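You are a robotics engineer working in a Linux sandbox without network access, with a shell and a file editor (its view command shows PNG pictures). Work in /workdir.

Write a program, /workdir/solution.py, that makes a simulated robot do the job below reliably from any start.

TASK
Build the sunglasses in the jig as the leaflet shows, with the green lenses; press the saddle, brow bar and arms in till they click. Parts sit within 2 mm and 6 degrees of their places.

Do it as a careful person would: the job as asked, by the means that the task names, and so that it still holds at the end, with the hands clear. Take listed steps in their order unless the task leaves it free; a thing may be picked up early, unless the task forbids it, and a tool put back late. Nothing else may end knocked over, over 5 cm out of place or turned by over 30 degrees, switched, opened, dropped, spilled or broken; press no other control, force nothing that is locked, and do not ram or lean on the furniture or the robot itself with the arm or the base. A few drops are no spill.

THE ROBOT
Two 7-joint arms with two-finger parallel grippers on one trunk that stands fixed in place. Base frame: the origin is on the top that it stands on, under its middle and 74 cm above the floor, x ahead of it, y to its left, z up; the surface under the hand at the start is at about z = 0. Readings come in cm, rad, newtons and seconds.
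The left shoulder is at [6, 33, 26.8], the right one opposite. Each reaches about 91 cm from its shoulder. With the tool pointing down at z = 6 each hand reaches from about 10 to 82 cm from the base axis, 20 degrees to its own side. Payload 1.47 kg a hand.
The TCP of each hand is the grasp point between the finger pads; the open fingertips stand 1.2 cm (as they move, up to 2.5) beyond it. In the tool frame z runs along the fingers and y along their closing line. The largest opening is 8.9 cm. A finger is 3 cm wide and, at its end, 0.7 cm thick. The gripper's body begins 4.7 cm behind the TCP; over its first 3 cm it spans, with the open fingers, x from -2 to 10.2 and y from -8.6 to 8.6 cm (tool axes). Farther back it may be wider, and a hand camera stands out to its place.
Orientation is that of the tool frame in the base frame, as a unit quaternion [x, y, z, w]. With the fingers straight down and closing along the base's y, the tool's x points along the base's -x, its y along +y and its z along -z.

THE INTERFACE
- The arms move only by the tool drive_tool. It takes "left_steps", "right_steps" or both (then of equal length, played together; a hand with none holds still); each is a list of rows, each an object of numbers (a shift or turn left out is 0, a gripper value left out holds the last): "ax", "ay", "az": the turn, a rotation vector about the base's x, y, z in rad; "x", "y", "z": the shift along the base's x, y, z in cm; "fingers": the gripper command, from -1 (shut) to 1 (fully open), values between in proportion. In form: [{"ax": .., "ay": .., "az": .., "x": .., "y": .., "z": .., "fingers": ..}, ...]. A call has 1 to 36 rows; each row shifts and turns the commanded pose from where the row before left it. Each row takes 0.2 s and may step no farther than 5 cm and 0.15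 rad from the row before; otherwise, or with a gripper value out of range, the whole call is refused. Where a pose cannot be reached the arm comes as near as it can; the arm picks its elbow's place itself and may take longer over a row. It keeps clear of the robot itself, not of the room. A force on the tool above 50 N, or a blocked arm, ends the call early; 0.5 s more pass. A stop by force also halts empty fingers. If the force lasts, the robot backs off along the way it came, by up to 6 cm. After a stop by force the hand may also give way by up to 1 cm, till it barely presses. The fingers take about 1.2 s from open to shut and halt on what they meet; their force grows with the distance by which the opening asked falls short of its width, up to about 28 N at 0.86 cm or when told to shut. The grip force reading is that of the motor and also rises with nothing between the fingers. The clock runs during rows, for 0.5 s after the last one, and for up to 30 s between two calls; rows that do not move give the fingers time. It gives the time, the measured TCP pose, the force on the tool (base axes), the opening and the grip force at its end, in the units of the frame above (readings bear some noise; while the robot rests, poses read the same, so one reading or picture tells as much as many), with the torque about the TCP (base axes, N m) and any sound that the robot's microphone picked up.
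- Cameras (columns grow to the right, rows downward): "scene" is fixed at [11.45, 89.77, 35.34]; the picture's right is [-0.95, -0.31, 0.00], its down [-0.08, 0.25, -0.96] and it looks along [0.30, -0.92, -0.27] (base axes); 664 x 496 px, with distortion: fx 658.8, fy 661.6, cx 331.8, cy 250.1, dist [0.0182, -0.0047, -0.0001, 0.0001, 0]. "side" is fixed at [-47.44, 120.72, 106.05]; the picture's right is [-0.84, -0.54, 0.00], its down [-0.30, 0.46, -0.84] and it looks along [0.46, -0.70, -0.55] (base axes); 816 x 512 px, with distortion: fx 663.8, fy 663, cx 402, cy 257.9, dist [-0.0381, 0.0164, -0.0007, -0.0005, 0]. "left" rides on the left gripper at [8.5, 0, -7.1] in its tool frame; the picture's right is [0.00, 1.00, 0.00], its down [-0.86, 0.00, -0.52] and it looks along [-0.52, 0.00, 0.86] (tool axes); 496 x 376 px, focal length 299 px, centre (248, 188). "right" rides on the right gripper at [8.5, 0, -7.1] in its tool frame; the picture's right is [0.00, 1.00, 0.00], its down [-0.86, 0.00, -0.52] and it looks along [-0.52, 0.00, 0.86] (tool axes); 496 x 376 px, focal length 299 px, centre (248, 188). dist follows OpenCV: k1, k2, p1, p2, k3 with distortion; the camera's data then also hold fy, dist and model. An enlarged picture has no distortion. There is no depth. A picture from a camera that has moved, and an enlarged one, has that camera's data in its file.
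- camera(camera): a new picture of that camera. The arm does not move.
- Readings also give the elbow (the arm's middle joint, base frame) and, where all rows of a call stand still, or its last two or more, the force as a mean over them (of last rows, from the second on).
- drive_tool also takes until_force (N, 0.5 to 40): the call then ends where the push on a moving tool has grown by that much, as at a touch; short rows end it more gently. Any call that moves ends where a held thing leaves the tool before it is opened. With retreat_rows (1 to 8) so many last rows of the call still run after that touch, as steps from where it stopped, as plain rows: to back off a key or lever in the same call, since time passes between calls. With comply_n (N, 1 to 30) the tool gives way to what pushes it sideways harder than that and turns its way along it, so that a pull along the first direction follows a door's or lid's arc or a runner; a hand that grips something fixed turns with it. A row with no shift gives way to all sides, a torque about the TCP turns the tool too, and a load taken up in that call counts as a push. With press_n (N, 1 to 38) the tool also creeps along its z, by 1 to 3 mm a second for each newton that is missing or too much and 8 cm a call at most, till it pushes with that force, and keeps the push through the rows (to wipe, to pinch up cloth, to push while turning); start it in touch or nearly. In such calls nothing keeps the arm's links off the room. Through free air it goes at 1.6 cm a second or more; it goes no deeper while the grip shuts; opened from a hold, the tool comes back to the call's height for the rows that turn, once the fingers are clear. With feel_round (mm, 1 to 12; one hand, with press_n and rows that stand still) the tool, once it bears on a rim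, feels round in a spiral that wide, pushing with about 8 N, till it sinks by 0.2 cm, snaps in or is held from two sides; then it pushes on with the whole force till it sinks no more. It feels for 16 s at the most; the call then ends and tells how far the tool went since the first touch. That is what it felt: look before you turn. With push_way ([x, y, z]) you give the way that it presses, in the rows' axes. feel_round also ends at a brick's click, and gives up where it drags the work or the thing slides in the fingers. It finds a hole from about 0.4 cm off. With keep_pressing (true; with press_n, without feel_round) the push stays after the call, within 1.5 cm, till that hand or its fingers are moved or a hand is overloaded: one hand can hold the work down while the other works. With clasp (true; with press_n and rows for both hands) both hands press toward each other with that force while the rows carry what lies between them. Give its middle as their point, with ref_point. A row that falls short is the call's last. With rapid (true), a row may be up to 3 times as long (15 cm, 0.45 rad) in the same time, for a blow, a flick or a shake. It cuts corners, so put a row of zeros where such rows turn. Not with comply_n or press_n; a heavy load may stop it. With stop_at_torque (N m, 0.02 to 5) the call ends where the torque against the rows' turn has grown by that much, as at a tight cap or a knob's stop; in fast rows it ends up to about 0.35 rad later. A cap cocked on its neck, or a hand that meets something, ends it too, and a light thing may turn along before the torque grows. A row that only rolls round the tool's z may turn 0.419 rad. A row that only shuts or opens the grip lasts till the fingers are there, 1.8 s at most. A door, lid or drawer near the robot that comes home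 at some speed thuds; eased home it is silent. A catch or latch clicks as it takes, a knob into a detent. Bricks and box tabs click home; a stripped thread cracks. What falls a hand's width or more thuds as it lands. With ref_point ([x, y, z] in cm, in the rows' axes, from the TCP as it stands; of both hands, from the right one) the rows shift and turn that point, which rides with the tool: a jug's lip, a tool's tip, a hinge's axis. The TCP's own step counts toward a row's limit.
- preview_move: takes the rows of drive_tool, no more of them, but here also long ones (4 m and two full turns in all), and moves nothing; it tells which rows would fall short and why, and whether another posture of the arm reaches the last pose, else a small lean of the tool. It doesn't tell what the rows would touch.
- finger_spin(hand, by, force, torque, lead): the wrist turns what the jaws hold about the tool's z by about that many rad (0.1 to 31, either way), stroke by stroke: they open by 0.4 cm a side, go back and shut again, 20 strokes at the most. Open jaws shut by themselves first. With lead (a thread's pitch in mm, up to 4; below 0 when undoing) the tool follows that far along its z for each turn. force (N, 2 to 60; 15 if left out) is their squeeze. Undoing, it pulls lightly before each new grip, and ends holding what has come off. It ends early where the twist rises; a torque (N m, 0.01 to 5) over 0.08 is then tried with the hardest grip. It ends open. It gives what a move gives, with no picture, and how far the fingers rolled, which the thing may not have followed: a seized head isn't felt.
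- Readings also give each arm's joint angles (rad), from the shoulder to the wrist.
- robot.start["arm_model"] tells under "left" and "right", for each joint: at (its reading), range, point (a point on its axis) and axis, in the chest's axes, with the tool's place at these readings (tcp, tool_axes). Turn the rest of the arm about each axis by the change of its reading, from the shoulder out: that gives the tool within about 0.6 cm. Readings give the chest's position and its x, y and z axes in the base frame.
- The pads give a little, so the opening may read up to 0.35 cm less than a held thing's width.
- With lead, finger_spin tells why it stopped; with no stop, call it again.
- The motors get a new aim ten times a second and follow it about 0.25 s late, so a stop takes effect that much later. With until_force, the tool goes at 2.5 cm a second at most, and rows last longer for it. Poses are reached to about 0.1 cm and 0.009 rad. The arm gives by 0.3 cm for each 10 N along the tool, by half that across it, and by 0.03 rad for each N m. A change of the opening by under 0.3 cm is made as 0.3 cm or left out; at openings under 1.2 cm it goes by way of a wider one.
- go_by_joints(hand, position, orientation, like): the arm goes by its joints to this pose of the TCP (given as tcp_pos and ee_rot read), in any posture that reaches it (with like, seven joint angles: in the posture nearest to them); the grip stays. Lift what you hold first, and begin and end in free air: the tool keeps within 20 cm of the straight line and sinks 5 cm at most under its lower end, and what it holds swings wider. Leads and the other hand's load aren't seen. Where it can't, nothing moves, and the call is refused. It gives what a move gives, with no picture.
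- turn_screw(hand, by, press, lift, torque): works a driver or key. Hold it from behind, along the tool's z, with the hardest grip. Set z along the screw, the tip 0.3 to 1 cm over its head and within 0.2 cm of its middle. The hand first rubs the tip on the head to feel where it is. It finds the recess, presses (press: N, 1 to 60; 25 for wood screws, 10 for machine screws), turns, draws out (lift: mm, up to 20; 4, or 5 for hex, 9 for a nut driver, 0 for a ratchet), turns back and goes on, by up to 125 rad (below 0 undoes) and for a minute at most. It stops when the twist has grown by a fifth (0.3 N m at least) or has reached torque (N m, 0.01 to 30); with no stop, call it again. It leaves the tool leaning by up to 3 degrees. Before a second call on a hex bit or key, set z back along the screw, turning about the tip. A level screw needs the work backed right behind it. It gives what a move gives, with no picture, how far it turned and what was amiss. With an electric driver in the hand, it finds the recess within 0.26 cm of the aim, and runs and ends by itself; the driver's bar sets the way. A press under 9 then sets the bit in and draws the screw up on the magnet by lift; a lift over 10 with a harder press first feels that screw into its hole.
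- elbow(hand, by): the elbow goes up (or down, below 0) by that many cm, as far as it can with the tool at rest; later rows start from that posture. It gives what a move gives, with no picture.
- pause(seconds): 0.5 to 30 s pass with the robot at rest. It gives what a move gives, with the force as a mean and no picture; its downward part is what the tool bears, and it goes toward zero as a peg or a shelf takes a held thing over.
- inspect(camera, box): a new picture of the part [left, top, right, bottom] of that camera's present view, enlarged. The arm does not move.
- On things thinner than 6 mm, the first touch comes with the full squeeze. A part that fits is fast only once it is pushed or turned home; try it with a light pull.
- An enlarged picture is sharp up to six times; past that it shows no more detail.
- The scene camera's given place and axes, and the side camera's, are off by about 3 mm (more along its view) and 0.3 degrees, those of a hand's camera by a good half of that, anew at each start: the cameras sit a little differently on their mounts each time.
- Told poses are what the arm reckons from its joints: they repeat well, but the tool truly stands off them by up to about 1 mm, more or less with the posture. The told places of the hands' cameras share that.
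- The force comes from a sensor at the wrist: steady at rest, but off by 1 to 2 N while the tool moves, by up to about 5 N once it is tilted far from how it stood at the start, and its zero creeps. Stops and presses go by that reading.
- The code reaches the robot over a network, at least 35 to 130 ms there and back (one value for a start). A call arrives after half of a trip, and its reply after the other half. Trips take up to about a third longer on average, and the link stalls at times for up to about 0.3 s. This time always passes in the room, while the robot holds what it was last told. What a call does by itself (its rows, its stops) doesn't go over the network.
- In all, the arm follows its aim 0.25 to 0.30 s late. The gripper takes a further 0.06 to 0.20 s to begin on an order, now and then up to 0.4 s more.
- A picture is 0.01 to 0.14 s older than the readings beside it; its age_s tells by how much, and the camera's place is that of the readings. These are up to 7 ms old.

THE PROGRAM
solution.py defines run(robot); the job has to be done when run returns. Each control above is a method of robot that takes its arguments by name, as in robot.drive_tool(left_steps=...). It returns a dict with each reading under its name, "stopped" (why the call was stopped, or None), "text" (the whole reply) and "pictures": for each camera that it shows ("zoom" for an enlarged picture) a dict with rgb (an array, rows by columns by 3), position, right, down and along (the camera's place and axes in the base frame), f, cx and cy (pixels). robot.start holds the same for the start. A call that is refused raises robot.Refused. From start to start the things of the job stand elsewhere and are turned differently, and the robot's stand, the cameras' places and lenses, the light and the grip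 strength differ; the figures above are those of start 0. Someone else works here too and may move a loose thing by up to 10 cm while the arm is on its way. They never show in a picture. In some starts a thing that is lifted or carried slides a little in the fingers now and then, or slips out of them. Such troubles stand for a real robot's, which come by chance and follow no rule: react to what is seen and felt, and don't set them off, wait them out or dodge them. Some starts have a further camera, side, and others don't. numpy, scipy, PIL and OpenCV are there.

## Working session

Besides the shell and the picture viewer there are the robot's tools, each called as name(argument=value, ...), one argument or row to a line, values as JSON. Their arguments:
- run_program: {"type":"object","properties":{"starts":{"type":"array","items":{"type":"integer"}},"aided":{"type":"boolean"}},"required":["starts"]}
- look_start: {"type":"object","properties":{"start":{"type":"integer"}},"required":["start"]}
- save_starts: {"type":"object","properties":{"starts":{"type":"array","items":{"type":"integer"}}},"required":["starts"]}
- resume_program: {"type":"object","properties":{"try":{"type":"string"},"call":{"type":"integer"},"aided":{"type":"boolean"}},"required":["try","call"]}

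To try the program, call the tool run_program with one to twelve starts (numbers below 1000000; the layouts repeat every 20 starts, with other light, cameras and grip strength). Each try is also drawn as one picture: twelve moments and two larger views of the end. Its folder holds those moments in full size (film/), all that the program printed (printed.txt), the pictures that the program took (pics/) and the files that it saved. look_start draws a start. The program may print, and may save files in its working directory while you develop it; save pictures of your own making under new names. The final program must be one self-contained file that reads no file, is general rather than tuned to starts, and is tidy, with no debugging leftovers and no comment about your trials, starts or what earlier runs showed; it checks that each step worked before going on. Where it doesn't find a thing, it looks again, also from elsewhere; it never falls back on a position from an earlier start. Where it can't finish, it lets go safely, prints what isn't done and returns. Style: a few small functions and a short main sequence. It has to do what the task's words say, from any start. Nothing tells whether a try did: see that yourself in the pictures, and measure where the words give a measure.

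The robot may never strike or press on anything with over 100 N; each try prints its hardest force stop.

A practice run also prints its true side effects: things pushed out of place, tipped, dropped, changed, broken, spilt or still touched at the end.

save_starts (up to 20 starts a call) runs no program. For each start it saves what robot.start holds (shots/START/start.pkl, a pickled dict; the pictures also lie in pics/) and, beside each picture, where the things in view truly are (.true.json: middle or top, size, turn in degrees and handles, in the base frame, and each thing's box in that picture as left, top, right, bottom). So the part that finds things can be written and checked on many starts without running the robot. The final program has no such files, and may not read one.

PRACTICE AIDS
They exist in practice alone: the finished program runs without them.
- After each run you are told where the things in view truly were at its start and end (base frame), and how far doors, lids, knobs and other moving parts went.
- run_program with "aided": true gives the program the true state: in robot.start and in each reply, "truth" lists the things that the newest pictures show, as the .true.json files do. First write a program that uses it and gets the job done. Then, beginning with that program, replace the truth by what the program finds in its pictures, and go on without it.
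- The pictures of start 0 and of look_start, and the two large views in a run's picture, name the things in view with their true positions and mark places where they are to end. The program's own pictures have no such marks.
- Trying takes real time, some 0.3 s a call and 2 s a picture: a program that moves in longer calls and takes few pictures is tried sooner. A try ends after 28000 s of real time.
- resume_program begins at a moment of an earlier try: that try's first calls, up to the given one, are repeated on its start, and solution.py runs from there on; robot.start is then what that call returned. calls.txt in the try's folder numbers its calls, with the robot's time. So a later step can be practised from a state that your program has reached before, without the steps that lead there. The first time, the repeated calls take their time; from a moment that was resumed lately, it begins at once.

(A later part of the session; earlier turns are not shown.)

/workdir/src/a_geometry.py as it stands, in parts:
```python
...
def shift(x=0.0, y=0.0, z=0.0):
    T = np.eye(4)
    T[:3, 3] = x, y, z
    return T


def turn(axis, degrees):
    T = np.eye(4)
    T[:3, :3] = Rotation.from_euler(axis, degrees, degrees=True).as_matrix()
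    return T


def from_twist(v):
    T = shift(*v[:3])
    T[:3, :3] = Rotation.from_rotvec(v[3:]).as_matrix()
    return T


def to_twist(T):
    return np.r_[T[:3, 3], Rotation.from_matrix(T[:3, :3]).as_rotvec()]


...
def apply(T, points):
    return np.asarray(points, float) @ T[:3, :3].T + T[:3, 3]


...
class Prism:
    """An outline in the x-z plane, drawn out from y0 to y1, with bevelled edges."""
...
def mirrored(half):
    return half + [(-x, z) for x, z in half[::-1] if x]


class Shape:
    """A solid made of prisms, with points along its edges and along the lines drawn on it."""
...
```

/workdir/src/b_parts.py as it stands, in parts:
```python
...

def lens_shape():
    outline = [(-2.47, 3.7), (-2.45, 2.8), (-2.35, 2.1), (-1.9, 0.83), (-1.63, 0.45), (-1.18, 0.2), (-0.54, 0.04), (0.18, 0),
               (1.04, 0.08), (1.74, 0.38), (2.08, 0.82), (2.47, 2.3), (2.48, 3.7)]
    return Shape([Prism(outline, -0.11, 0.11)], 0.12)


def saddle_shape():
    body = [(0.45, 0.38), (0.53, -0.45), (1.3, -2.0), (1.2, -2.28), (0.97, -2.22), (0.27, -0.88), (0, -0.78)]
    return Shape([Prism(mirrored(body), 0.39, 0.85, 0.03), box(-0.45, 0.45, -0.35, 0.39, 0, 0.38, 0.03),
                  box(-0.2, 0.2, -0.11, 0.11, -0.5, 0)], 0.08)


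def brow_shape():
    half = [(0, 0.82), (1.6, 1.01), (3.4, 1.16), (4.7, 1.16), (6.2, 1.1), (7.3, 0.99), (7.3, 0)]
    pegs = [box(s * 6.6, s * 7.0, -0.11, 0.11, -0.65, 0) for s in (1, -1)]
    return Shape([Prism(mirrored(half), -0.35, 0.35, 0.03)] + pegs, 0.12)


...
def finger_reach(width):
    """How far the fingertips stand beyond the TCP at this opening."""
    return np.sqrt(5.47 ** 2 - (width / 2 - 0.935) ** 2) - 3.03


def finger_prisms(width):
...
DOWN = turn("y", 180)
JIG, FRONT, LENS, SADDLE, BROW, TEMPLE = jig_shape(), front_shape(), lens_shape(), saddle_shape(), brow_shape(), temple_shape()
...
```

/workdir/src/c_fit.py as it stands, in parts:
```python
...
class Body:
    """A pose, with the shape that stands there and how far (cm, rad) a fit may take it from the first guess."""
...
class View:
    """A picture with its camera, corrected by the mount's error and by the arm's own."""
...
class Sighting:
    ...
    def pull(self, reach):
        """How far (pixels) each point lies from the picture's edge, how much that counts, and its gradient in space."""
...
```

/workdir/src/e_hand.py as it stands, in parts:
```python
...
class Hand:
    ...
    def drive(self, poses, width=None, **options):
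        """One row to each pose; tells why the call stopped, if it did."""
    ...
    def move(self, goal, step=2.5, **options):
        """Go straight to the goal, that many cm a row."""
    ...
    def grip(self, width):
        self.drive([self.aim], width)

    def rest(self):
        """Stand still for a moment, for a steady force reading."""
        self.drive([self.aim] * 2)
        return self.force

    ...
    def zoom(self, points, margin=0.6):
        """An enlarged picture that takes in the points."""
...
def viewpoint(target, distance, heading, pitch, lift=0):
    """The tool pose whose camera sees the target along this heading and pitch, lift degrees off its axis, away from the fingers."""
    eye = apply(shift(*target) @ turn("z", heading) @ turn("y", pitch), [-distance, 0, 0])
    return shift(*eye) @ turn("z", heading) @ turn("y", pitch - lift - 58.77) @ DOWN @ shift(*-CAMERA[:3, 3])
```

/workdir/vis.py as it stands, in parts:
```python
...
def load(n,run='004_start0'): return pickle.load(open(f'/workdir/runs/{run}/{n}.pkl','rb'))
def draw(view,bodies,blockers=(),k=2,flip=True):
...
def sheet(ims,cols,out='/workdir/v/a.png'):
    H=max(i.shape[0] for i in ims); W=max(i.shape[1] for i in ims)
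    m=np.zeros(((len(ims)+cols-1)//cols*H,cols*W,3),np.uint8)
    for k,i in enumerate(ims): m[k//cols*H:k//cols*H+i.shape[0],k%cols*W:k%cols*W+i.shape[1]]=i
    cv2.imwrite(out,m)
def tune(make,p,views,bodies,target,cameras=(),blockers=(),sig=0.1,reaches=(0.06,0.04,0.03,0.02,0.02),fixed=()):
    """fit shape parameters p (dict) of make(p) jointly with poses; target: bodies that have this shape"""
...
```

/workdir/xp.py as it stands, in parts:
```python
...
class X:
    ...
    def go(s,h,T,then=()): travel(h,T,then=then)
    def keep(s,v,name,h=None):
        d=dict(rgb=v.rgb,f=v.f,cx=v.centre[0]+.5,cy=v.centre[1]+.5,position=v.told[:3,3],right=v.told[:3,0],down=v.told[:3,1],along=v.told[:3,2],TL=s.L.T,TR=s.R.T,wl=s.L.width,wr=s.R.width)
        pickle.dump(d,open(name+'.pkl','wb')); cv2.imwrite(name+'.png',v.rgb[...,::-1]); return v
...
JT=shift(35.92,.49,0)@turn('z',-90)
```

View /workdir/v/a.png

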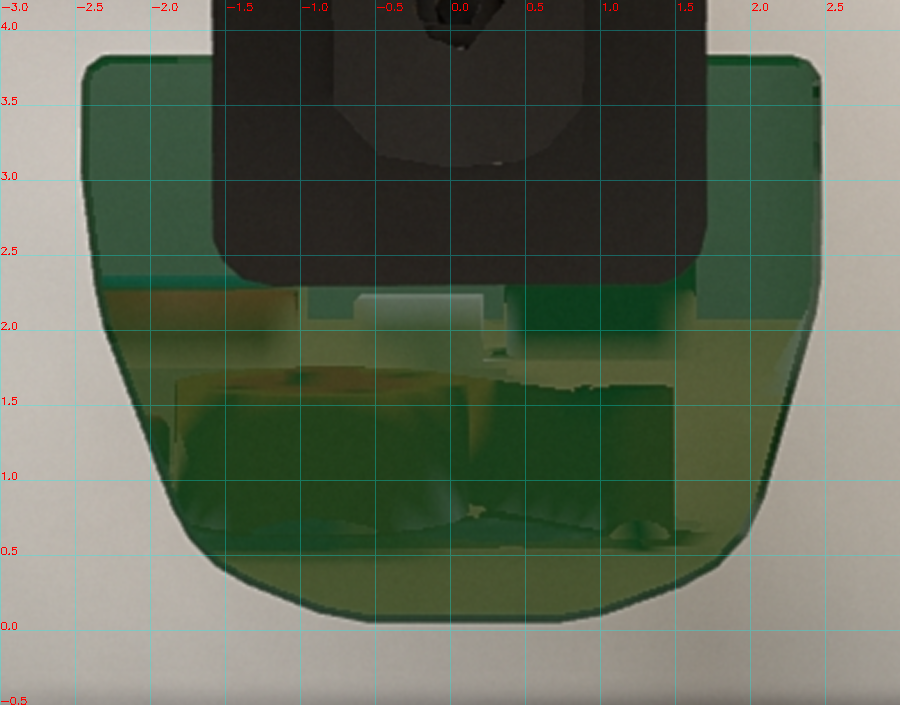

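```bash
cd /workdir && cat > t_lens.py <<'EOF'
from vis import *
mr=Body(None,from_twist(np.array([-0.021,0.062,0.194,0.002,-0.003,0.001])))
ml=Body(None,from_twist(np.array([0.153,-0.179,-0.15,-0.002,0,0.002])))
def grasp(x,z,w): return shift(x,0,z)@DOWN@shift(0,0,-finger_reach(w))
d=[load(n,'008_start0') for n in ('lens0','lens1','lens_own2')]
V=[View(d[0],ml),View(d[1],ml),View(d[2],mr)]
O=[(-2.32,3.78),(-2.47,3.63),(-2.46,2.95),(-2.33,2.0),(-1.76,.57),(-1.56,.37),(-.91,.07),(-.56,0),(.69,0),(.99,.05),(1.79,.38),(1.97,.58),(2.09,.85),(2.42,2.05),(2.47,2.35),(2.47,3.63),(2.32,3.78)]
def mk(p):
    return Shape([Prism([(p[f'x{i}'],p[f'z{i}']) for i in range(len(O))],-p['t'],p['t'],.02)],.1)
p={'t':.1}
for i,(x,z) in enumerate(O): p[f'x{i}']=x; p[f'z{i}']=z
F=Body(Shape(finger_prisms(.2),.2),d[0]['TR'],[.1]*3+[.01]*3)
L=Body(mk(p),d[0]['TR']@inv(grasp(0,2.4,.2)),[.3,.1,.3,.02,.05,.02])
fit(V,[L,F],reaches=(.2,.1,.05))
tune(mk,p,V,[L,F],[L],sig=.03)
print([(round(p[f'x{i}'],2),round(p[f'z{i}'],2)) for i in range(len(O))])
print(to_twist(inv(F.T)@L.T@grasp(0,2.4,.2)), to_twist(inv(d[0]['TR'])@F.T))
ims=[draw(v,[L,F],k=1) for v in V[:2]]
for n in ('G0','G1','GG0','GG1'):
    v=View(load(n),mr)
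    B=[Body(L.shape,shift(*c)@turn('z',-88),[.2,.2,.1,.02,.02,.02]) for c in ((24.2,-20.4,1.5),(35.8,-20,1.5))]
    fit([v],B,reaches=(.1,.05,.03)); ims.append(draw(v,B,k=1))
sheet(ims,3)
EOF
python t_lens.py
```

```text
t=0.056 x0=-2.323 z0=3.791 x1=-2.480 z1=3.634 x2=-2.473 z2=2.949 x3=-2.340 z3=1.998 x4=-1.766 z4=0.570 x5=-1.559 z5=0.368 x6=-0.910 z6=0.072 x7=-0.560 z7=0.008 x8=0.690 z8=0.006 x9=0.997 z9=0.038 x10=1.792 z10=0.364 x11=1.973 z11=0.579 x12=2.101 z12=0.846 x13=2.432 z13=2.048 x14=2.475 z14=2.349 x15=2.469 z15=3.634 x16=2.321 z16=3.786
[(np.float64(-2.32), np.float64(3.79)), (np.float64(-2.48), np.float64(3.63)), (np.float64(-2.47), np.float64(2.95)), (np.float64(-2.34), np.float64(2.0)), (np.float64(-1.77), np.float64(0.57)), (np.float64(-1.56), np.float64(0.37)), (np.float64(-0.91), np.float64(0.07)), (np.float64(-0.56), np.float64(0.01)), (np.float64(0.69), np.float64(0.01)), (np.float64(1.0), np.float64(0.04)), (np.float64(1.79), np.float64(0.36)), (np.float64(1.97), np.float64(0.58)), (np.float64(2.1), np.float64(0.85)), (np.float64(2.43), np.float64(2.05)), (np.float64(2.47), np.float64(2.35)), (np.float64(2.47), np.float64(3.63)), (np.float64(2.32), np.float64(3.79))]
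[ 0.049 -0.048 -0.102 -0.008  0.01   0.025] [-0.054 -0.014  0.064 -0.006 -0.007 -0.022]
```

View /workdir/v/a.png

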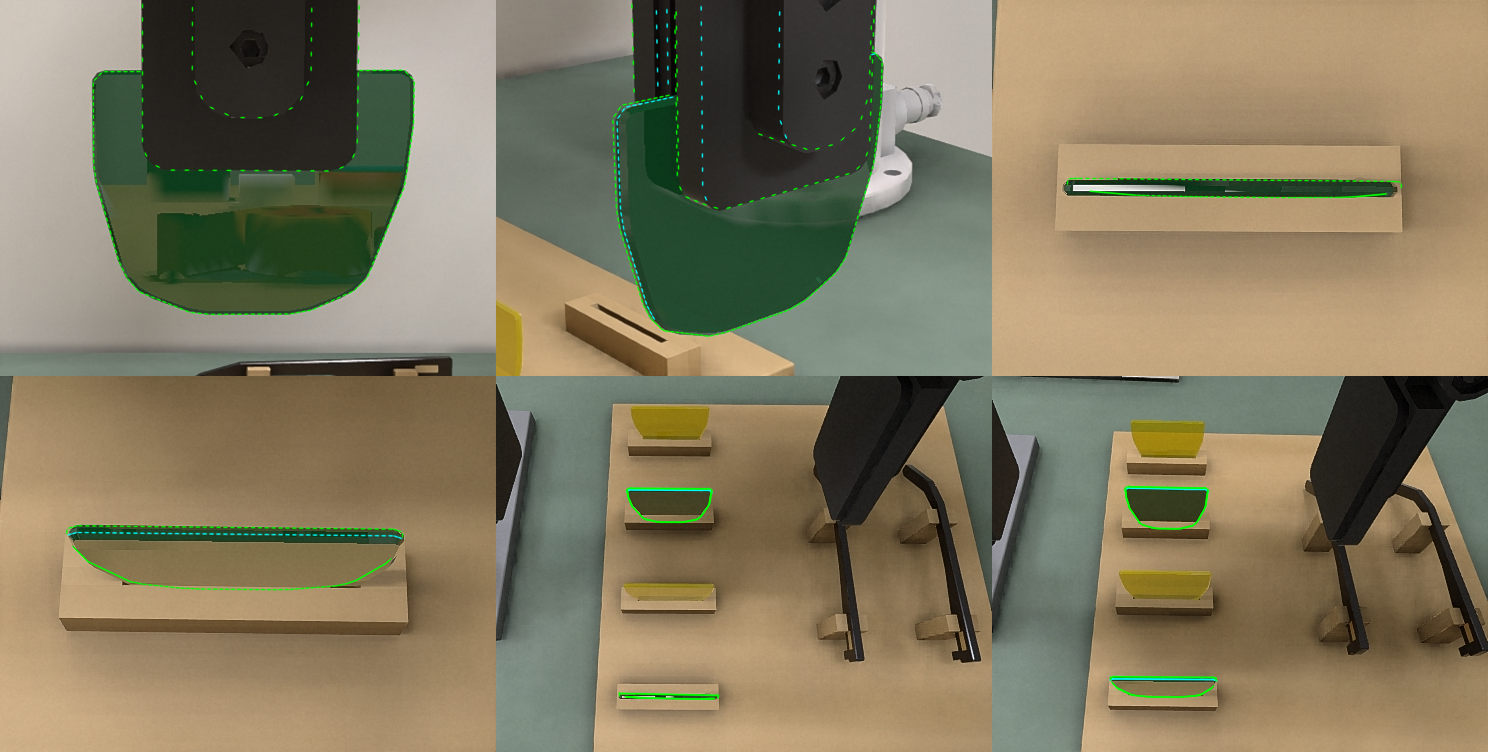

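```bash
cd /workdir && python - <<'EOF'
import re
s=open('src/b_parts.py').read()
a=s.index('def lens_shape'); b=s.index('def brow_shape')
s=s[:a]+'''def lens_shape():
    """Its nose side, which is cut away more, lies toward -x."""
    outline = [(-2.32, 3.79), (-2.48, 3.63), (-2.47, 2.95), (-2.34, 2.0), (-1.77, 0.57), (-1.56, 0.37), (-0.91, 0.07), (-0.56, 0),
               (0.69, 0), (1.0, 0.04), (1.79, 0.36), (1.97, 0.58), (2.1, 0.85), (2.43, 2.05), (2.48, 2.35), (2.48, 3.63), (2.32, 3.79)]
    return Shape([Prism(outline, -0.11, 0.11, 0.04)], 0.12)


def saddle_shape():
    body = [(0.45, 0.385), (0.54, -0.5), (1.29, -2.0), (1.2, -2.3), (0.955, -2.235), (0.25, -0.895), (0, -0.79)]
    return Shape([Prism(mirrored(body), 0.39, 0.91, 0.03), box(-0.45, 0.45, -0.34, 0.39, 0, 0.385, 0.03),
                  box(-0.2, 0.2, -0.11, 0.11, -0.44, 0)], 0.08)


'''+s[b:]
open('src/b_parts.py','w').write(s)
EOF
cat >> xp.py <<'EOF'
def fingers(h): return Body(Shape(finger_prisms(h.width),.3),h.T)
def tw(T):
    v=to_twist(T); return np.r_[v[:3],np.degrees(v[3:])]
def descend(x,h,goal,step=.1,limit=6,base=None):
    "small steps, print force"
    f0=h.rest().copy()
    while True:
        d=goal[:3,3]-h.aim[:3,3]; n=np.linalg.norm(d)
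        if n<1e-3: return
        h.drive([shift(*d*min(1,step/n))@h.aim]*1+[shift(*d*min(1,step/n))@h.aim]*2)
        print('  z %.2f'%h.T[2,3],'err',tw(inv(shift(*h.aim[:3,3]))@h.T@inv(shift(*-h.aim[:3,3])@h.aim)),'F',h.force-f0,x.now[h.side+'_wrist_torque'])
        if np.linalg.norm(h.force-f0)>limit: return
EOF
cat > solution.py <<'EOF'
import sys; sys.path.insert(0,'/workdir')
from xp import *
def run(robot):
    x=X(robot); L,R=x.L,x.R
    F=Body(FRONT,shift(29.3,35.3,1.2)@turn('z',-106)@shift(y=-.53),[.3]*3+[.05]*3)
    V=[]
    for hd,pt in ((170,55),(100,60)):
        x.go(L,viewpoint(apply(F.T,FRONT.middle),22,hd,pt,10)); V.append(x.keep(L.zoom(apply(F.T,FRONT.hull)),f'F{hd}'))
    fit(V,[F]); print('frame',tw(F.T))
    G=grasp(0,2.0,.7,flip=False); g=F.T@G
    P=JT@shift(0,-6,1.82)
    x.go(L,shift(z=7)@g); L.grip(2.2); L.move(g,1,until_force=3); L.grip(0); print('width',L.width,L.rest())
    L.move(shift(z=8)@g,1); L.load=Body(FRONT,inv(G))
    x.go(R,shift(38,-30,28)@turn('z',-90)@DOWN)
    x.go(L,shift(z=6)@P@G); L.move(shift(z=1)@P@G)
    J=Body(JIG,JT,[.2]*3+[.01]*3)
    for hd,pt in ((140,30),):
        x.go(R,viewpoint(apply(P,[0,0,2.5]),24,hd,pt,0))
    for k in range(2):
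        H=Body(FRONT,L.T@inv(G),[.3,.1,.3,.02,.05,.02])
        V=[L.zoom(apply(H.T,FRONT.hull),1),R.zoom(apply(H.T,FRONT.hull),1)]
        for v in V: v.slop.give=np.array([.1]*3+[.003]*3)
        fit(V,[H,J],[fingers(L),fingers(R)],cameras=[v.slop for v in V])
        sheet([draw(v,[H,J],[fingers(L),fingers(R)],k=1.5) for v in V],2,f'hover{k}.png')
        want=J.T@shift(0,-6,2.82); print('off',tw(inv(want)@H.T),'inhand',tw(inv(H.T)@L.T@inv(G)),'jig',tw(inv(JT)@J.T))
        L.move(want@inv(H.T)@L.T)
    descend(x,L,shift(z=-1.3)@L.aim)
    x.keep(R.zoom(apply(P,FRONT.hull),1),'in')
    L.grip(2.2); L.load=None; L.move(shift(z=6)@L.aim)
    x.keep(R.zoom(apply(P,FRONT.hull),1),'out')
EOF
```

```text
(no output)
```

run_program(
  starts=[0],
)

```text
start 0: the program ran to its end; ended at 53 s after 38 calls; force stops 0; side effects: none; picture: runs/011_start0/film.png
truly, at the start (base frame, cm): frame front middle [29.3, 35.3, 3.1], turned -106.0 degrees; green lens middle [24.2, -20.4, 3.4], turned -88.0 degrees; green lens middle [35.8, -20.0, 3.4], turned -88.0 degrees; nose saddle middle [39.6, 21.0, 1.5], turned -125.0 degrees; brow bar middle [36.5, 33.2, 2.9], turned -106.0 degrees; temple arm middle [33.2, -30.3, 3.2], turned -88.0 degrees; temple arm middle [33.4, -36.5, 3.2], turned -88.0 degrees; yellow lens middle [41.6, -19.9, 3.4], turned -88.0 degrees; yellow lens middle [30.0, -20.2, 3.4], turned -88.0 degrees; frame jig middle [35.9, 0.5, 2.9], turned -90.0 degrees; left sunglasses parts board middle [36.0, 33.4, 2.1], turned -106.0 degrees; sunglasses leaflet middle [62.9, 0.5, 13.3], turned -90.0 degrees; right sunglasses parts board middle [33.3, -28.3, 2.1], turned -88.0 degrees
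truly, at the end (base frame, cm): frame front middle [30.5, 0.5, 3.7], turned -90.0 degrees; green lens middle [24.2, -20.4, 3.4], turned -88.0 degrees; green lens middle [35.8, -20.0, 3.4], turned -88.0 degrees; nose saddle middle [39.6, 21.0, 1.5], turned -125.0 degrees; brow bar middle [36.5, 33.2, 2.9], turned -106.0 degrees; temple arm middle [33.2, -30.3, 3.2], turned -88.0 degrees; temple arm middle [33.4, -36.5, 3.2], turned -88.0 degrees; frame jig middle [35.9, 0.5, 2.9], turned -90.0 degrees; yellow lens middle [41.6, -19.9, 3.4], turned -88.0 degrees; yellow lens middle [30.0, -20.2, 3.4], turned -88.0 degrees; sunglasses leaflet middle [62.9, 0.5, 13.3], turned -90.0 degrees; right sunglasses parts board middle [33.3, -28.3, 2.1], turned -88.0 degrees; left sunglasses parts board middle [36.0, 33.4, 2.1], turned -106.0 degrees
frame [  28.858   35.435    1.156    0.047   -0.45  -105.689]
width 0.68 [ 0.1 -0.1  0.2]
off [0.056 0.001 0.043 0.035 0.117 0.054] inhand [-0.058  0.023 -0.006 -0.169  0.112  0.115] jig [ 0.014  0.042 -0.012  0.134 -0.229 -0.007]
off [0.062 0.001 0.048 0.014 0.132 0.047] inhand [-0.055  0.024 -0.006 -0.195  0.111  0.116] jig [ 0.015  0.045 -0.012  0.181 -0.243 -0.001]
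  z 7.14 err [-0.041  0.008  0.048  0.132 -0.014  0.048] F [-0.1 -0.2  0.3] [0.01, -0.02, 0.0]
  z 7.02 err [-0.031  0.008  0.028  0.132 -0.014  0.048] F [-0.3 -0.1  0.2] [0.01, -0.03, 0.01]
  z 6.91 err [-0.041  0.008  0.018  0.132 -0.014  0.048] F [-0.1 -0.1  0.1] [0.02, 0.0, 0.01]
  z 6.82 err [-0.041 -0.002  0.028  0.132 -0.014 -0.033] F [-0.1  0.   0. ] [0.0, 0.0, 0.0]
  z 6.71 err [-0.051  0.008  0.018  0.132 -0.014 -0.033] F [-0.1  0.   0. ] [-0.01, 0.0, 0.0]
  z 6.58 err [-0.041  0.008 -0.012  0.132 -0.014 -0.033] F [0.  0.  0.1] [0.0, 0.01, 0.0]
  z 6.50 err [-0.031  0.008  0.008  0.132 -0.014 -0.033] F [ 0.  -0.1  0. ] [0.01, 0.01, 0.0]
  z 6.51 err [-0.031  0.008  0.118  0.132 -0.014 -0.033] F [ 0.1 -0.1  0.1] [0.01, 0.02, 0.01]
  z 6.39 err [-0.031  0.018  0.098  0.132 -0.014 -0.033] F [ 0.1 -0.1  0.2] [0.02, 0.03, 0.0]
  z 6.25 err [-0.031  0.008  0.058  0.132 -0.014 -0.033] F [-0.1 -0.2  0.1] [0.03, -0.01, 0.01]
  z 6.19 err [-0.021 -0.012  0.098  0.051 -0.095  0.048] F [0. 0. 1.] [-0.05, 0.0, 0.01]
  z 6.19 err [-0.011 -0.022  0.198  0.051 -0.095  0.048] F [ 0.3 -0.4  2. ] [-0.12, 0.0, 0.02]
  z 6.19 err [ 0.009 -0.042  0.298 -0.192 -0.014  0.048] F [-1.   2.6  7.9] [0.23, 0.05, 0.02]
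```

```bash
cd /workdir && python - <<'EOF'
import cv2,numpy as np
a=cv2.imread('runs/011_start0/hover1.png'); b=np.hstack([cv2.resize(cv2.imread(f'runs/011_start0/{n}.png')[::-1,::-1],None,fx=1.5,fy=1.5) for n in('in','out')])
cv2.imwrite('v/a.png',np.vstack([a,b]))
EOF
tail -5 runs/011_start0/calls.txt | cut -c1-150
```

```text
34 50.6 s drive_tool
35 50.8 s inspect
36 52.0 s drive_tool
37 53.3 s drive_tool
38 53.4 s inspect
```

View /workdir/v/a.png

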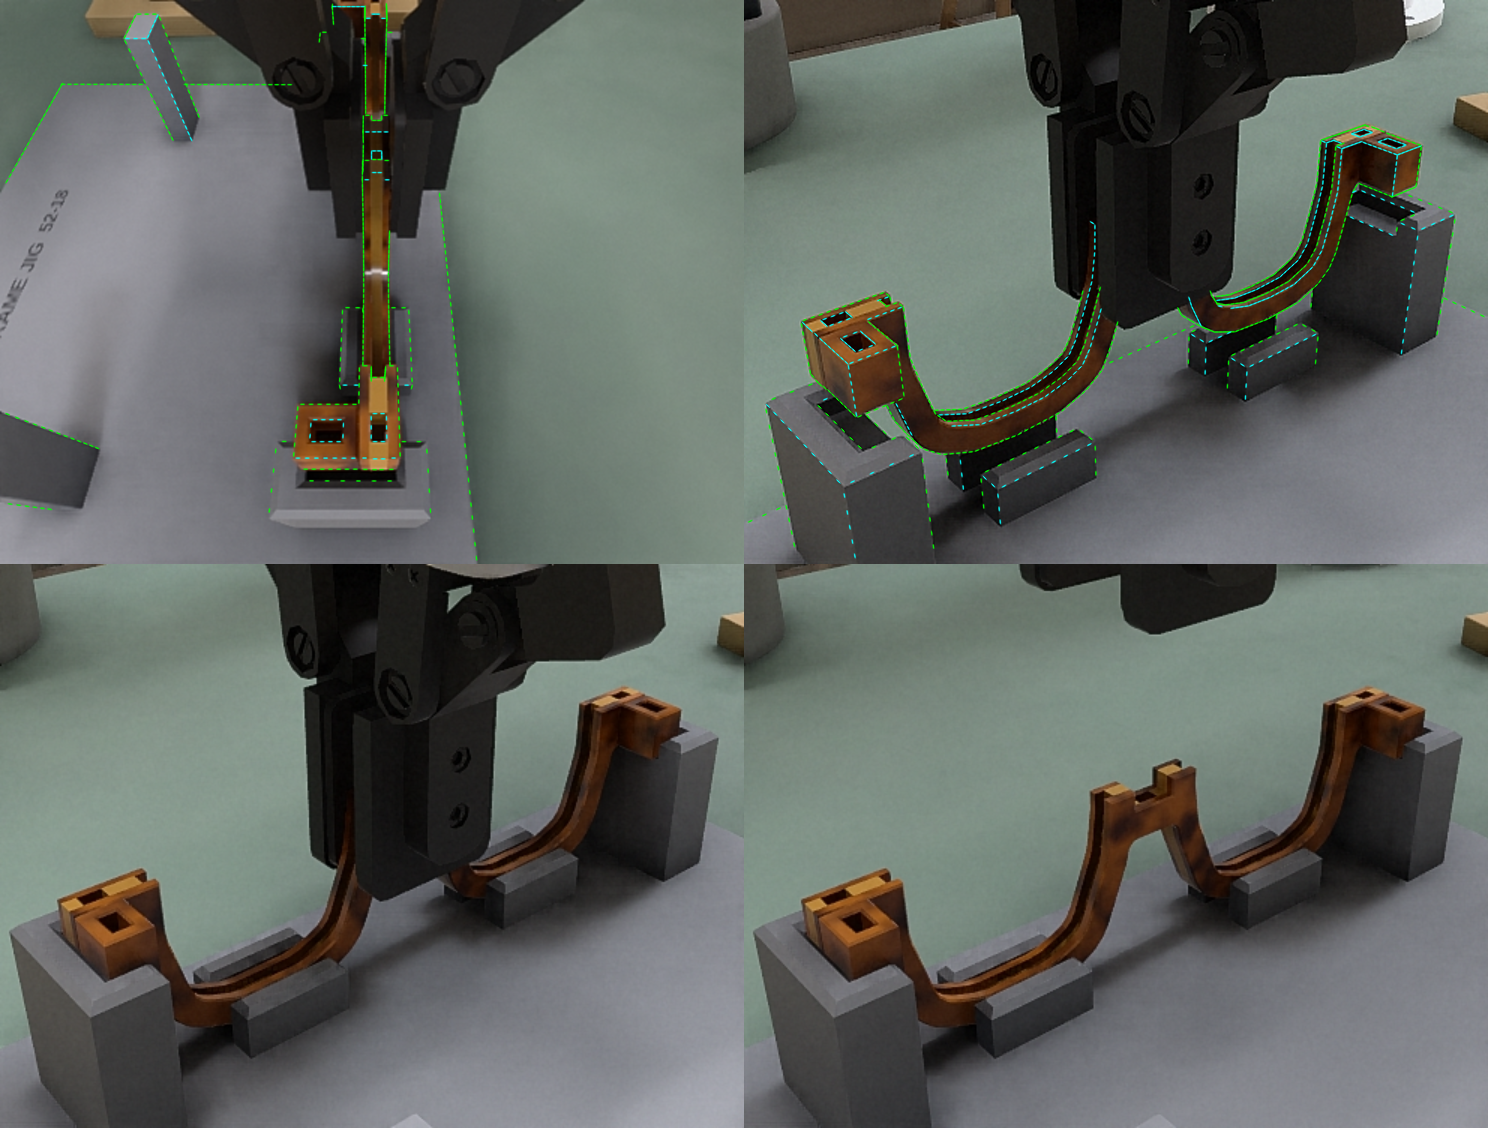

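```bash
cd /workdir && cat >> xp.py <<'EOF'
FT=JT@shift(0,-6,1.82)
def hover(x,h,shape,G,seat,up,name,others=(),pts=None,rounds=2,give=(.3,.1,.3,.02,.05,.02)):
    "seat: pose in the frame's axes"
    J=Body(JIG,JT,[.2]*3+[.01]*3); F=Body(FRONT,FT,[.2]*3+[.01]*3)
    for k in range(rounds):
        H=Body(shape,h.T@inv(G),give)
        P=np.r_[apply(H.T,shape.hull if pts is None else pts),apply(FT@seat,shape.hull if pts is None else pts)]
        V=[h.zoom(P,1),h.other.zoom(P,.6)]
        for i,v in enumerate(V): v.slop.give=np.array([.1]*3+[.003]*3); x.keep(v,f'{name}_{k}_{i}')
        bl=[fingers(h),fingers(h.other)]+[Body(s,FT@T) for s,T in others]
        fit(V,[H,J,F],bl,cameras=[v.slop for v in V],reaches=(.15,.08,.04,.025))
        sheet([draw(v,[H,J,F],bl,k=1.5) for v in V],2,f'{name}.png')
        want=F.T@shift(z=up)@seat; print(name,'off',tw(inv(want)@H.T),'inhand',tw(inv(H.T)@h.T@inv(G)),'frame',tw(inv(FT)@F.T))
        if k<rounds-1: h.move(want@inv(H.T)@h.T)
    return want@inv(H.T)@h.T
LSEAT=[shift(3.425,0,.39),turn('z',180)@shift(3.425,0,.39)]
EOF
cat > solution.py <<'EOF'
import sys; sys.path.insert(0,'/workdir')
from xp import *
def run(robot):
    x=X(robot); L,R=x.L,x.R
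    for k,c in enumerate(((24.2,-20.4,1.5),(35.8,-20,1.5))):
        T=shift(*c)@turn('z',-88)
        G=grasp(0,2.4,.2); g=T@G
        if k==0: x.go(L,shift(38,28,28)@turn('z',270)@DOWN)
        x.go(R,shift(z=7)@g); R.grip(2); R.move(g,1,until_force=3); R.grip(0); print('width',R.width,R.rest())
        R.move(shift(z=6)@g,1); R.load=Body(LENS,inv(G))
        seat=LSEAT[k]
        if k==1: G=turn('z',180)@G; R.load=Body(LENS,inv(G))
        P=FT@seat
        x.go(R,shift(z=8)@P@G); R.move(shift(z=2.2)@P@G if 0 else shift(z=3.6)@P@G)
        x.go(L,viewpoint(apply(P,[0,0,4]),24,215,25,0))
        a=hover(x,R,LENS,G,seat,3.6,f'lens{k}',[(LENS,LSEAT[0])] if k else [])
        R.aim=R.aim; 
        descend(x,R,shift(z=-3.9)@R.aim,.25)
        x.keep(L.zoom(apply(P,LENS.hull),1),f'in{k}')
        R.grip(2); R.load=None; R.move(shift(z=7)@R.aim)
        x.keep(L.zoom(apply(P,LENS.hull),1),f'out{k}')
EOF
```

```text
(no output)
```

resume_program(
  try="runs/011_start0",
  call=38,
)

```text
start 0: the program crashed; ended at 113 s after 42 calls; force stops 0; side effects: lens green is still touched; picture: runs/012_start0/film.png
truly, at the start (base frame, cm): frame front middle [29.3, 35.3, 3.1], turned -106.0 degrees; green lens middle [24.2, -20.4, 3.4], turned -88.0 degrees; green lens middle [35.8, -20.0, 3.4], turned -88.0 degrees; nose saddle middle [39.6, 21.0, 1.5], turned -125.0 degrees; brow bar middle [36.5, 33.2, 2.9], turned -106.0 degrees; temple arm middle [33.2, -30.3, 3.2], turned -88.0 degrees; temple arm middle [33.4, -36.5, 3.2], turned -88.0 degrees; yellow lens middle [41.6, -19.9, 3.4], turned -88.0 degrees; yellow lens middle [30.0, -20.2, 3.4], turned -88.0 degrees; frame jig middle [35.9, 0.5, 2.9], turned -90.0 degrees; left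 sunglasses parts board middle [36.0, 33.4, 2.1], turned -106.0 degrees; sunglasses leaflet middle [62.9, 0.5, 13.3], turned -90.0 degrees; right sunglasses parts board middle [33.3, -28.3, 2.1], turned -88.0 degrees
truly, at the end (base frame, cm): frame front middle [30.5, 0.5, 3.7], turned -90.0 degrees; green lens middle [30.0, -2.9, 4.1], turned -90.0 degrees; green lens middle [35.8, -20.0, 9.4], turned -88.0 degrees; nose saddle middle [39.6, 21.0, 1.5], turned -125.0 degrees; brow bar middle [36.5, 33.2, 2.9], turned -106.0 degrees; temple arm middle [33.1, -30.3, 3.2], turned -88.0 degrees; temple arm middle [33.3, -36.5, 3.2], turned -88.0 degrees; yellow lens middle [41.6, -19.9, 3.4], turned -88.0 degrees; yellow lens middle [30.0, -20.2, 3.4], turned -88.0 degrees; right sunglasses parts board middle [33.2, -28.3, 2.1], turned -88.0 degrees; frame jig middle [35.9, 0.5, 2.9], turned -90.0 degrees; sunglasses leaflet middle [62.9, 0.5, 13.3], turned -90.0 degrees; left sunglasses parts board middle [36.0, 33.4, 2.1], turned -106.0 degrees
.016  0.213  0.503  0.191] frame [ 0.054  0.036 -0.037 -0.272 -0.273  0.128]
lens0 off [ 0.003 -0.046  0.047 -0.231  0.098 -0.698] inhand [ 0.106  0.007 -0.044  0.526  0.22   0.471] frame [ 0.057  0.041 -0.039 -0.135 -0.316  0.227]
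  z 10.28 err [-0.064  0.05  -0.019 -0.231 -0.223 -0.319] F [-0.1 -0.2 -0.2] [-0.02, -0.05, 0.01]
  z 10.06 err [-0.044 -0.     0.011  0.174  0.02   0.167] F [ 0.   0.2 -0.4] [-0.08, -0.03, -0.01]
  z 9.82 err [-0.054  0.04   0.021  0.174  0.02   0.167] F [ 0.   0.3 -0.5] [-0.09, -0.05, 0.0]
  z 9.49 err [-0.054 -0.01  -0.059  0.174  0.02   0.167] F [ 0.   0.  -0.3] [-0.05, -0.04, 0.0]
  z 9.29 err [-0.054  0.01  -0.009  0.174  0.02   0.167] F [-0.1  0.1 -0.2] [-0.07, -0.06, 0.0]
  z 9.07 err [-0.024  0.02   0.021  0.174  0.02   0.167] F [-0.1  0.  -0.2] [-0.06, -0.06, 0.01]
  z 8.77 err [-0.024  0.05  -0.029  0.174  0.02   0.167] F [-0.3 -0.1 -0.3] [-0.04, -0.09, 0.0]
  z 8.58 err [-0.024  0.05   0.031  0.174  0.02   0.167] F [-0.2  0.1  0. ] [-0.08, -0.07, -0.01]
  z 8.25 err [ 0.016 -0.05  -0.049  0.174  0.02   0.167] F [ 0.   0.2 -0.3] [-0.09, -0.03, 0.0]
  z 8.05 err [ 0.016 -0.04   0.001  0.174  0.02   0.167] F [-0.1  0.1 -0.1] [-0.06, -0.04, 0.0]
  z 7.84 err [-0.014 -0.03   0.041  0.174  0.02   0.167] F [-0.1  0.1 -0.1] [-0.08, -0.06, 0.0]
  z 7.53 err [ 0.016 -0.03  -0.019  0.174  0.02   0.167] F [ 0.   0.  -0.2] [-0.06, -0.04, 0.0]
  z 7.31 err [-0.004 -0.04   0.011  0.174  0.02   0.167] F [-0.3  0.1  0. ] [-0.06, -0.08, 0.0]
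  z 7.06 err [-0.014 -0.03   0.011  0.174  0.02   0.167] F [-0.2  0.   0. ] [-0.05, -0.07, 0.01]
  z 6.97 err [-0.004 -0.     0.171  0.174  0.02   0.167] F [-0.8 -0.1  2.5] [-0.07, -0.05, -0.01]
  z 6.97 err [0.006 0.01  0.321 0.174 0.02  0.167] F [-2.4 -2.2  7.8] [-0.13, -0.02, -0.03]
width 0.2 [-1.5  0.7  0.2]
Traceback (most recent call last):
  File "solution.py", line 14, in run
    x.go(R,shift(z=8)@P@G); R.move(shift(z=2.2)@P@G if 0 else shift(z=3.6)@P@G)
    ~~~~^^^^^^^^^^^^^^^^^^
  File "/workdir/xp.py", line 19, in go
    def go(s,h,T,then=()): travel(h,T,then=then)
                           ~~~~~~^^^^^^^^^^^^^^^
  File "/workdir/src/f_route.py", line 94, in travel
    raise Trouble(f"the {hand.side} hand cannot reach a pose")
xp.Trouble: the right hand cannot reach a pose
```

```bash
cd /workdir && cat > show.py <<'EOF'
import cv2,numpy as np,sys
r=sys.argv[1]; rows=[]; cur=[]
for n in sys.argv[2:]:
    im=cv2.imread(f'runs/{r}/{n}.png')
    if im.shape[1]<600: im=cv2.resize(im[::-1,::-1],None,fx=1.5,fy=1.5,interpolation=cv2.INTER_CUBIC)
    cur.append(im)
    if sum(i.shape[1] for i in cur)>1400: rows.append(np.hstack(cur)); cur=[]
if cur: rows.append(np.hstack(cur))
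W=max(r.shape[1] for r in rows)
m=np.vstack([np.pad(r,((0,0),(0,W-r.shape[1]),(0,0))) for r in rows])
cv2.imwrite('v/a.png',cv2.resize(m,None,fx=.8,fy=.8,interpolation=cv2.INTER_AREA))
EOF
python show.py 012_start0 lens0 in0 out0; head -3 runs/012_start0/printed.txt; tail -12 runs/012_start0/calls.txt
```

```text
width 0.2 [1.2 0.5 0.2]
lens0 off [-0.101 -0.075  0.061  0.221 -0.23  -0.321] inhand [ 0.08  -0.005 -0.016  0.213  0.503  0.191] frame [ 0.054  0.036 -0.037 -0.272 -0.273  0.128]
lens0 off [ 0.003 -0.046  0.047 -0.231  0.098 -0.698] inhand [ 0.106  0.007 -0.044  0.526  0.22   0.471] frame [ 0.057  0.041 -0.039 -0.135 -0.316  0.227]
69 97.4 s drive_tool
70 98.7 s drive_tool
71 98.8 s inspect
72 100.5 s drive_tool
73 101.8 s drive_tool
74 101.9 s inspect
75 104.2 s go_by_joints
76 105.0 s drive_tool
77 108.5 s drive_tool
78 110.0 s drive_tool
79 111.0 s drive_tool
80 112.9 s drive_tool
```

View /workdir/v/a.png

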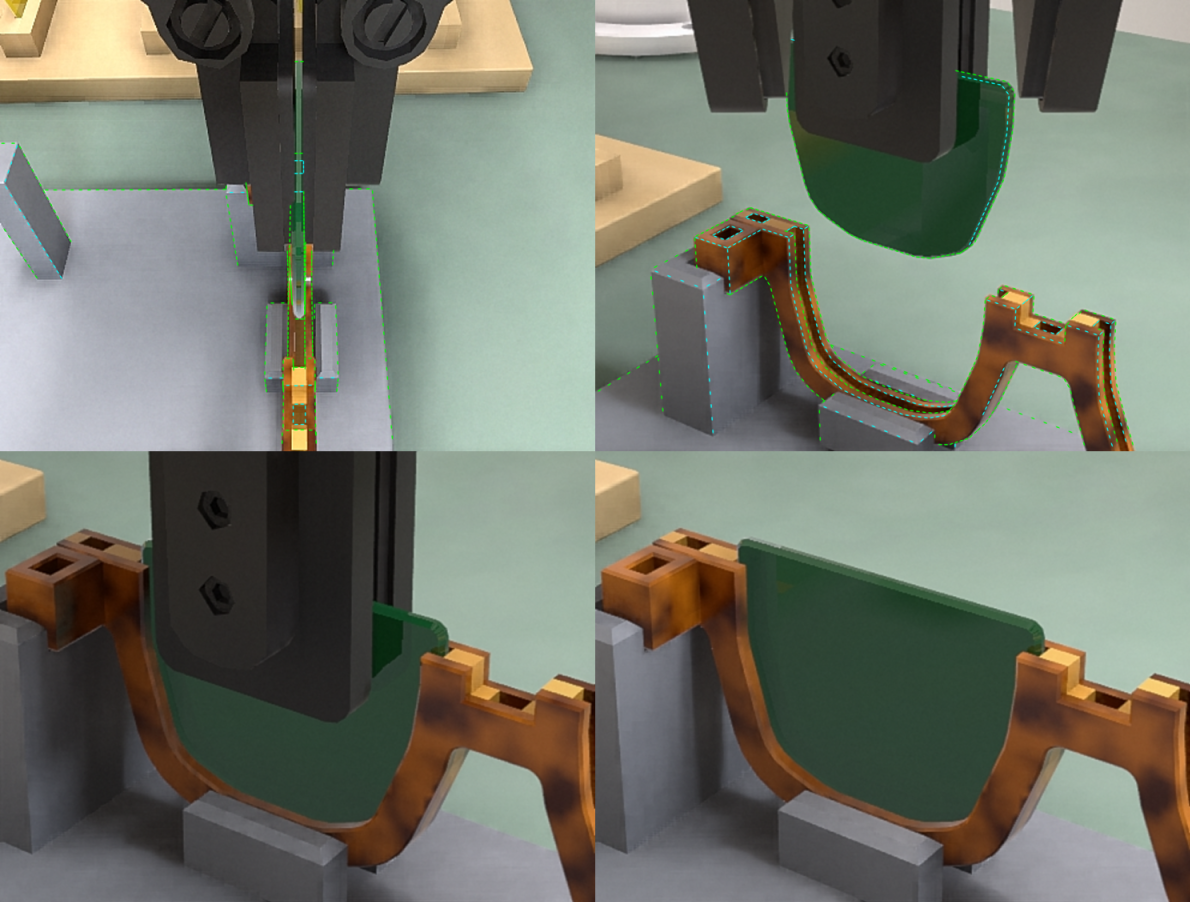

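```bash
cd /workdir && cat >> xp.py <<'EOF'
def support(S,body,reach=.015):
    w=[s.pull(reach)[1][s.contour] for s in S if s.body is body]
    return np.concatenate(w).mean()
PL=shift(38,28,28)@turn('z',270)@DOWN; PR=shift(38,-28,28)@turn('z',-90)@DOWN
SG=shift(0,.55,.15)@turn('x',-55)@turn('z',90)@DOWN@shift(0,0,-finger_reach(.9))
SSEAT=shift(0,0,3.41)
EOF
cat > solution.py <<'EOF'
import sys; sys.path.insert(0,'/workdir')
from xp import *
def run(robot):
    x=X(robot); L,R=x.L,x.R
    G=turn('z',180)@grasp(0,2.4,.2); R.load=Body(LENS,inv(G)); seat=LSEAT[1]; P=FT@seat
    x.go(L,PL)
    x.go(R,shift(z=8)@P@G); R.move(shift(z=3.6)@P@G)
    for hd in (215,205,195,185):
        try: x.go(L,viewpoint(apply(P,[0,0,4]),24,hd,25,0)); print(hd); break
        except Trouble: pass
    v=L.zoom(apply(R.T@inv(G),LENS.hull))
    for f in 0,180:
        H=Body(LENS,R.T@inv(G)@turn('z',f),[.3,.1,.3,.02,.05,.02]); S=fit([v],[H],[fingers(R),fingers(L)]); print(f,support(S,H))
    a=hover(x,R,LENS,G,seat,3.6,'lens1',[(LENS,LSEAT[0])])
    print(R.move(shift(z=-4.2)@R.aim,.5,until_force=3),R.T[2,3],R.force)
    R.grip(2); R.load=None; R.move(shift(z=7)@R.aim)
    x.keep(L.zoom(apply(P,LENS.hull),1),'out1')
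    x.go(R,PR)
    T=np.array([[-0.567,0.249,-0.785,38.852],[-0.824,-0.169,0.541,21.583],[0.002,0.954,0.301,1.535],[0,0,0,1]]); T[:3,:3]=Rotation.from_matrix(T[:3,:3]).as_matrix()
    g=T@SG
    x.go(L,shift(z=7)@g); L.grip(2.4); L.move(g,1,until_force=3); L.grip(0); print('saddle width',L.width,L.rest())
    L.move(shift(z=7)@g,1); L.load=Body(SADDLE,inv(SG))
    P=FT@SSEAT
    x.go(L,shift(z=9)@P@inv(inv(SG))); L.move(shift(z=1.2)@P@SG)
    for hd in (100,90,80,70,110):
        try: x.go(R,viewpoint(apply(P,[0,0,.5]),22,hd,30,0)); print(hd); break
        except Trouble: pass
    a=hover(x,L,SADDLE,SG,SSEAT,1.2,'sad',[(LENS,s) for s in LSEAT],give=(.1,.2,.2,.1,.03,.03))
    descend(x,L,shift(z=-1.5)@L.aim,.1,limit=12)
    x.keep(R.zoom(apply(P,SADDLE.hull),.5),'in')
EOF
```

```text
(no output)
```

resume_program(
  try="runs/012_start0",
  call=80,
)

```text
start 0: the program ran to its end; ended at 172 s after 42 calls; force stops 0; side effects: nose saddle is still touched; picture: runs/013_start0/film.png
truly, at the start (base frame, cm): frame front middle [29.3, 35.3, 3.1], turned -106.0 degrees; green lens middle [24.2, -20.4, 3.4], turned -88.0 degrees; green lens middle [35.8, -20.0, 3.4], turned -88.0 degrees; nose saddle middle [39.6, 21.0, 1.5], turned -125.0 degrees; brow bar middle [36.5, 33.2, 2.9], turned -106.0 degrees; temple arm middle [33.2, -30.3, 3.2], turned -88.0 degrees; temple arm middle [33.4, -36.5, 3.2], turned -88.0 degrees; yellow lens middle [41.6, -19.9, 3.4], turned -88.0 degrees; yellow lens middle [30.0, -20.2, 3.4], turned -88.0 degrees; frame jig middle [35.9, 0.5, 2.9], turned -90.0 degrees; left sunglasses parts board middle [36.0, 33.4, 2.1], turned -106.0 degrees; sunglasses leaflet middle [62.9, 0.5, 13.3], turned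 -90.0 degrees; right sunglasses parts board middle [33.3, -28.3, 2.1], turned -88.0 degrees
truly, at the end (base frame, cm): frame front middle [29.5, 0.6, 3.7], turned -90.0 degrees; green lens middle [28.9, -2.8, 4.1], turned -90.0 degrees; green lens middle [29.0, 4.2, 4.2], turned -90.0 degrees; nose saddle middle [30.3, 0.6, 5.5], turned -90.0 degrees; brow bar middle [36.5, 33.2, 2.9], turned -106.0 degrees; temple arm middle [33.1, -30.3, 3.2], turned -88.0 degrees; temple arm middle [33.3, -36.5, 3.2], turned -88.0 degrees; frame jig middle [35.0, 0.5, 2.9], turned -90.0 degrees; yellow lens middle [30.0, -20.2, 3.4], turned -88.0 degrees; right sunglasses parts board middle [33.2, -28.3, 2.1], turned -88.0 degrees; sunglasses leaflet middle [62.9, 0.5, 13.3], turned -90.0 degrees; left sunglasses parts board middle [36.0, 33.4, 2.1], turned -106.0 degrees
215
0 0.8656371503211329
180 0.943963868384103
lens1 off [-0.209  0.006  0.079 -1.01   2.704 -0.135] inhand [ 0.292  0.034 -0.119  1.108 -3.212  0.278] frame [-0.01   0.007  0.095 -0.142 -0.264  0.017]
lens1 off [-0.024 -0.031  0.022 -0.158  0.3   -0.249] inhand [ 0.279  0.026 -0.141  1.094 -3.372  0.481] frame [-0.011  0.017  0.096 -0.124 -0.236  0.015]
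   >> stopped in row 9 (right hand): the force on the tool changed by as much as was asked; the commanded pose now lies on the row's line, as far along as the tool got
stopped in row 9 (right hand): the force on the tool changed by as much as was asked; the commanded pose now lies on the row's line, as far along as the tool got 7.13 [-0.5 -0.2  0.9]
saddle width 1.04 [-0.1 -0.2  0.1]
100
sad off [ 0.149  1.08   0.71  -8.8   -0.503 -1.166] inhand [-0.061 -0.107 -0.061  7.834  0.299  1.269] frame [ 0.012  0.02   0.063  1.455 -0.32   0.156]
sad off [ 0.271  0.964  0.929  4.94  -0.286  0.899] inhand [-0.057 -0.087 -0.167  3.714  0.283  1.009] frame [-0.12  -0.031 -0.047  1.327 -0.267 -0.355]
  z 9.10 err [ 0.934 -0.126  0.848 -0.161 -0.538  0.182] F [-0.5  1.7  2.7] [0.03, 0.11, -0.04]
  z 9.09 err [ 0.944 -0.126  0.938 -0.266 -0.539  0.226] F [-0.4  0.3  4.8] [0.06, 0.16, -0.03]
  z 9.01 err [ 1.004 -0.126  0.958 -0.372 -0.541  0.271] F [0.1 0.4 5.2] [0.04, 0.18, -0.05]
  z 8.94 err [ 1.034 -0.126  0.988 -0.326 -0.646  0.377] F [1.1 1.  5.3] [0.02, 0.16, -0.04]
  z 8.82 err [ 1.114 -0.116  0.968 -0.263 -0.795  0.226] F [2.5 1.3 4.6] [0.05, 0.11, -0.05]
  z 8.71 err [ 1.204 -0.136  0.958 -0.263 -0.795  0.226] F [2.9 0.9 3.6] [0.06, 0.08, -0.07]
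  z 8.61 err [ 1.274 -0.126  0.958 -0.217 -0.9    0.333] F [4.1 1.2 3. ] [0.07, 0.06, -0.08]
  z 8.51 err [ 1.304 -0.106  0.958 -0.382 -1.052  0.526] F [5.4 0.1 3.1] [0.02, 0.07, -0.05]
  z 8.41 err [ 1.374 -0.126  0.958 -0.381 -1.158  0.527] F [ 6.2 -0.2  2.2] [0.01, 0.03, -0.05]
  z 8.32 err [ 1.434 -0.116  0.968 -0.275 -1.156  0.483] F [7.1 0.1 2.4] [0.04, 0.08, -0.06]
  z 7.33 err [ 0.504  0.124  0.078 -0.204 -0.645  0.077] F [ -4.2   2.4 -12. ] [0.05, -0.12, -0.03]
```

```bash
cd /workdir && python show.py 013_start0 sad_0_0 sad_0_1 out1 in; cat runs/013_start0/calls.txt | sed -n 80,125p | tr '\n' ';'
```

```text
80 112.9 s drive_tool;81 115.6 s go_by_joints;82 117.1 s go_by_joints;83 118.4 s drive_tool;84 121.2 s go_by_joints;85 121.3 s inspect;86 121.5 s inspect;87 121.6 s inspect;88 123.5 s drive_tool;89 123.6 s inspect;90 123.7 s inspect;91 126.4 s drive_tool;92 127.4 s drive_tool;93 128.7 s drive_tool;94 128.8 s inspect;95 130.6 s go_by_joints;96 133.0 s go_by_joints;97 134.5 s drive_tool;98 137.9 s drive_tool;99 139.4 s drive_tool;100 140.5 s drive_tool;101 142.6 s drive_tool;102 149.0 s go_by_joints;103 150.5 s drive_tool;104 154.5 s go_by_joints;105 154.6 s inspect;106 154.7 s inspect;107 156.0 s drive_tool;108 156.1 s inspect;109 156.2 s inspect;110 157.4 s drive_tool;111 158.7 s drive_tool;112 159.9 s drive_tool;113 161.3 s drive_tool;114 162.6 s drive_tool;115 163.8 s drive_tool;116 165.1 s drive_tool;117 166.4 s drive_tool;118 167.7 s drive_tool;119 168.9 s drive_tool;120 170.2 s drive_tool;121 171.4 s drive_tool;122 171.5 s inspect;
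```

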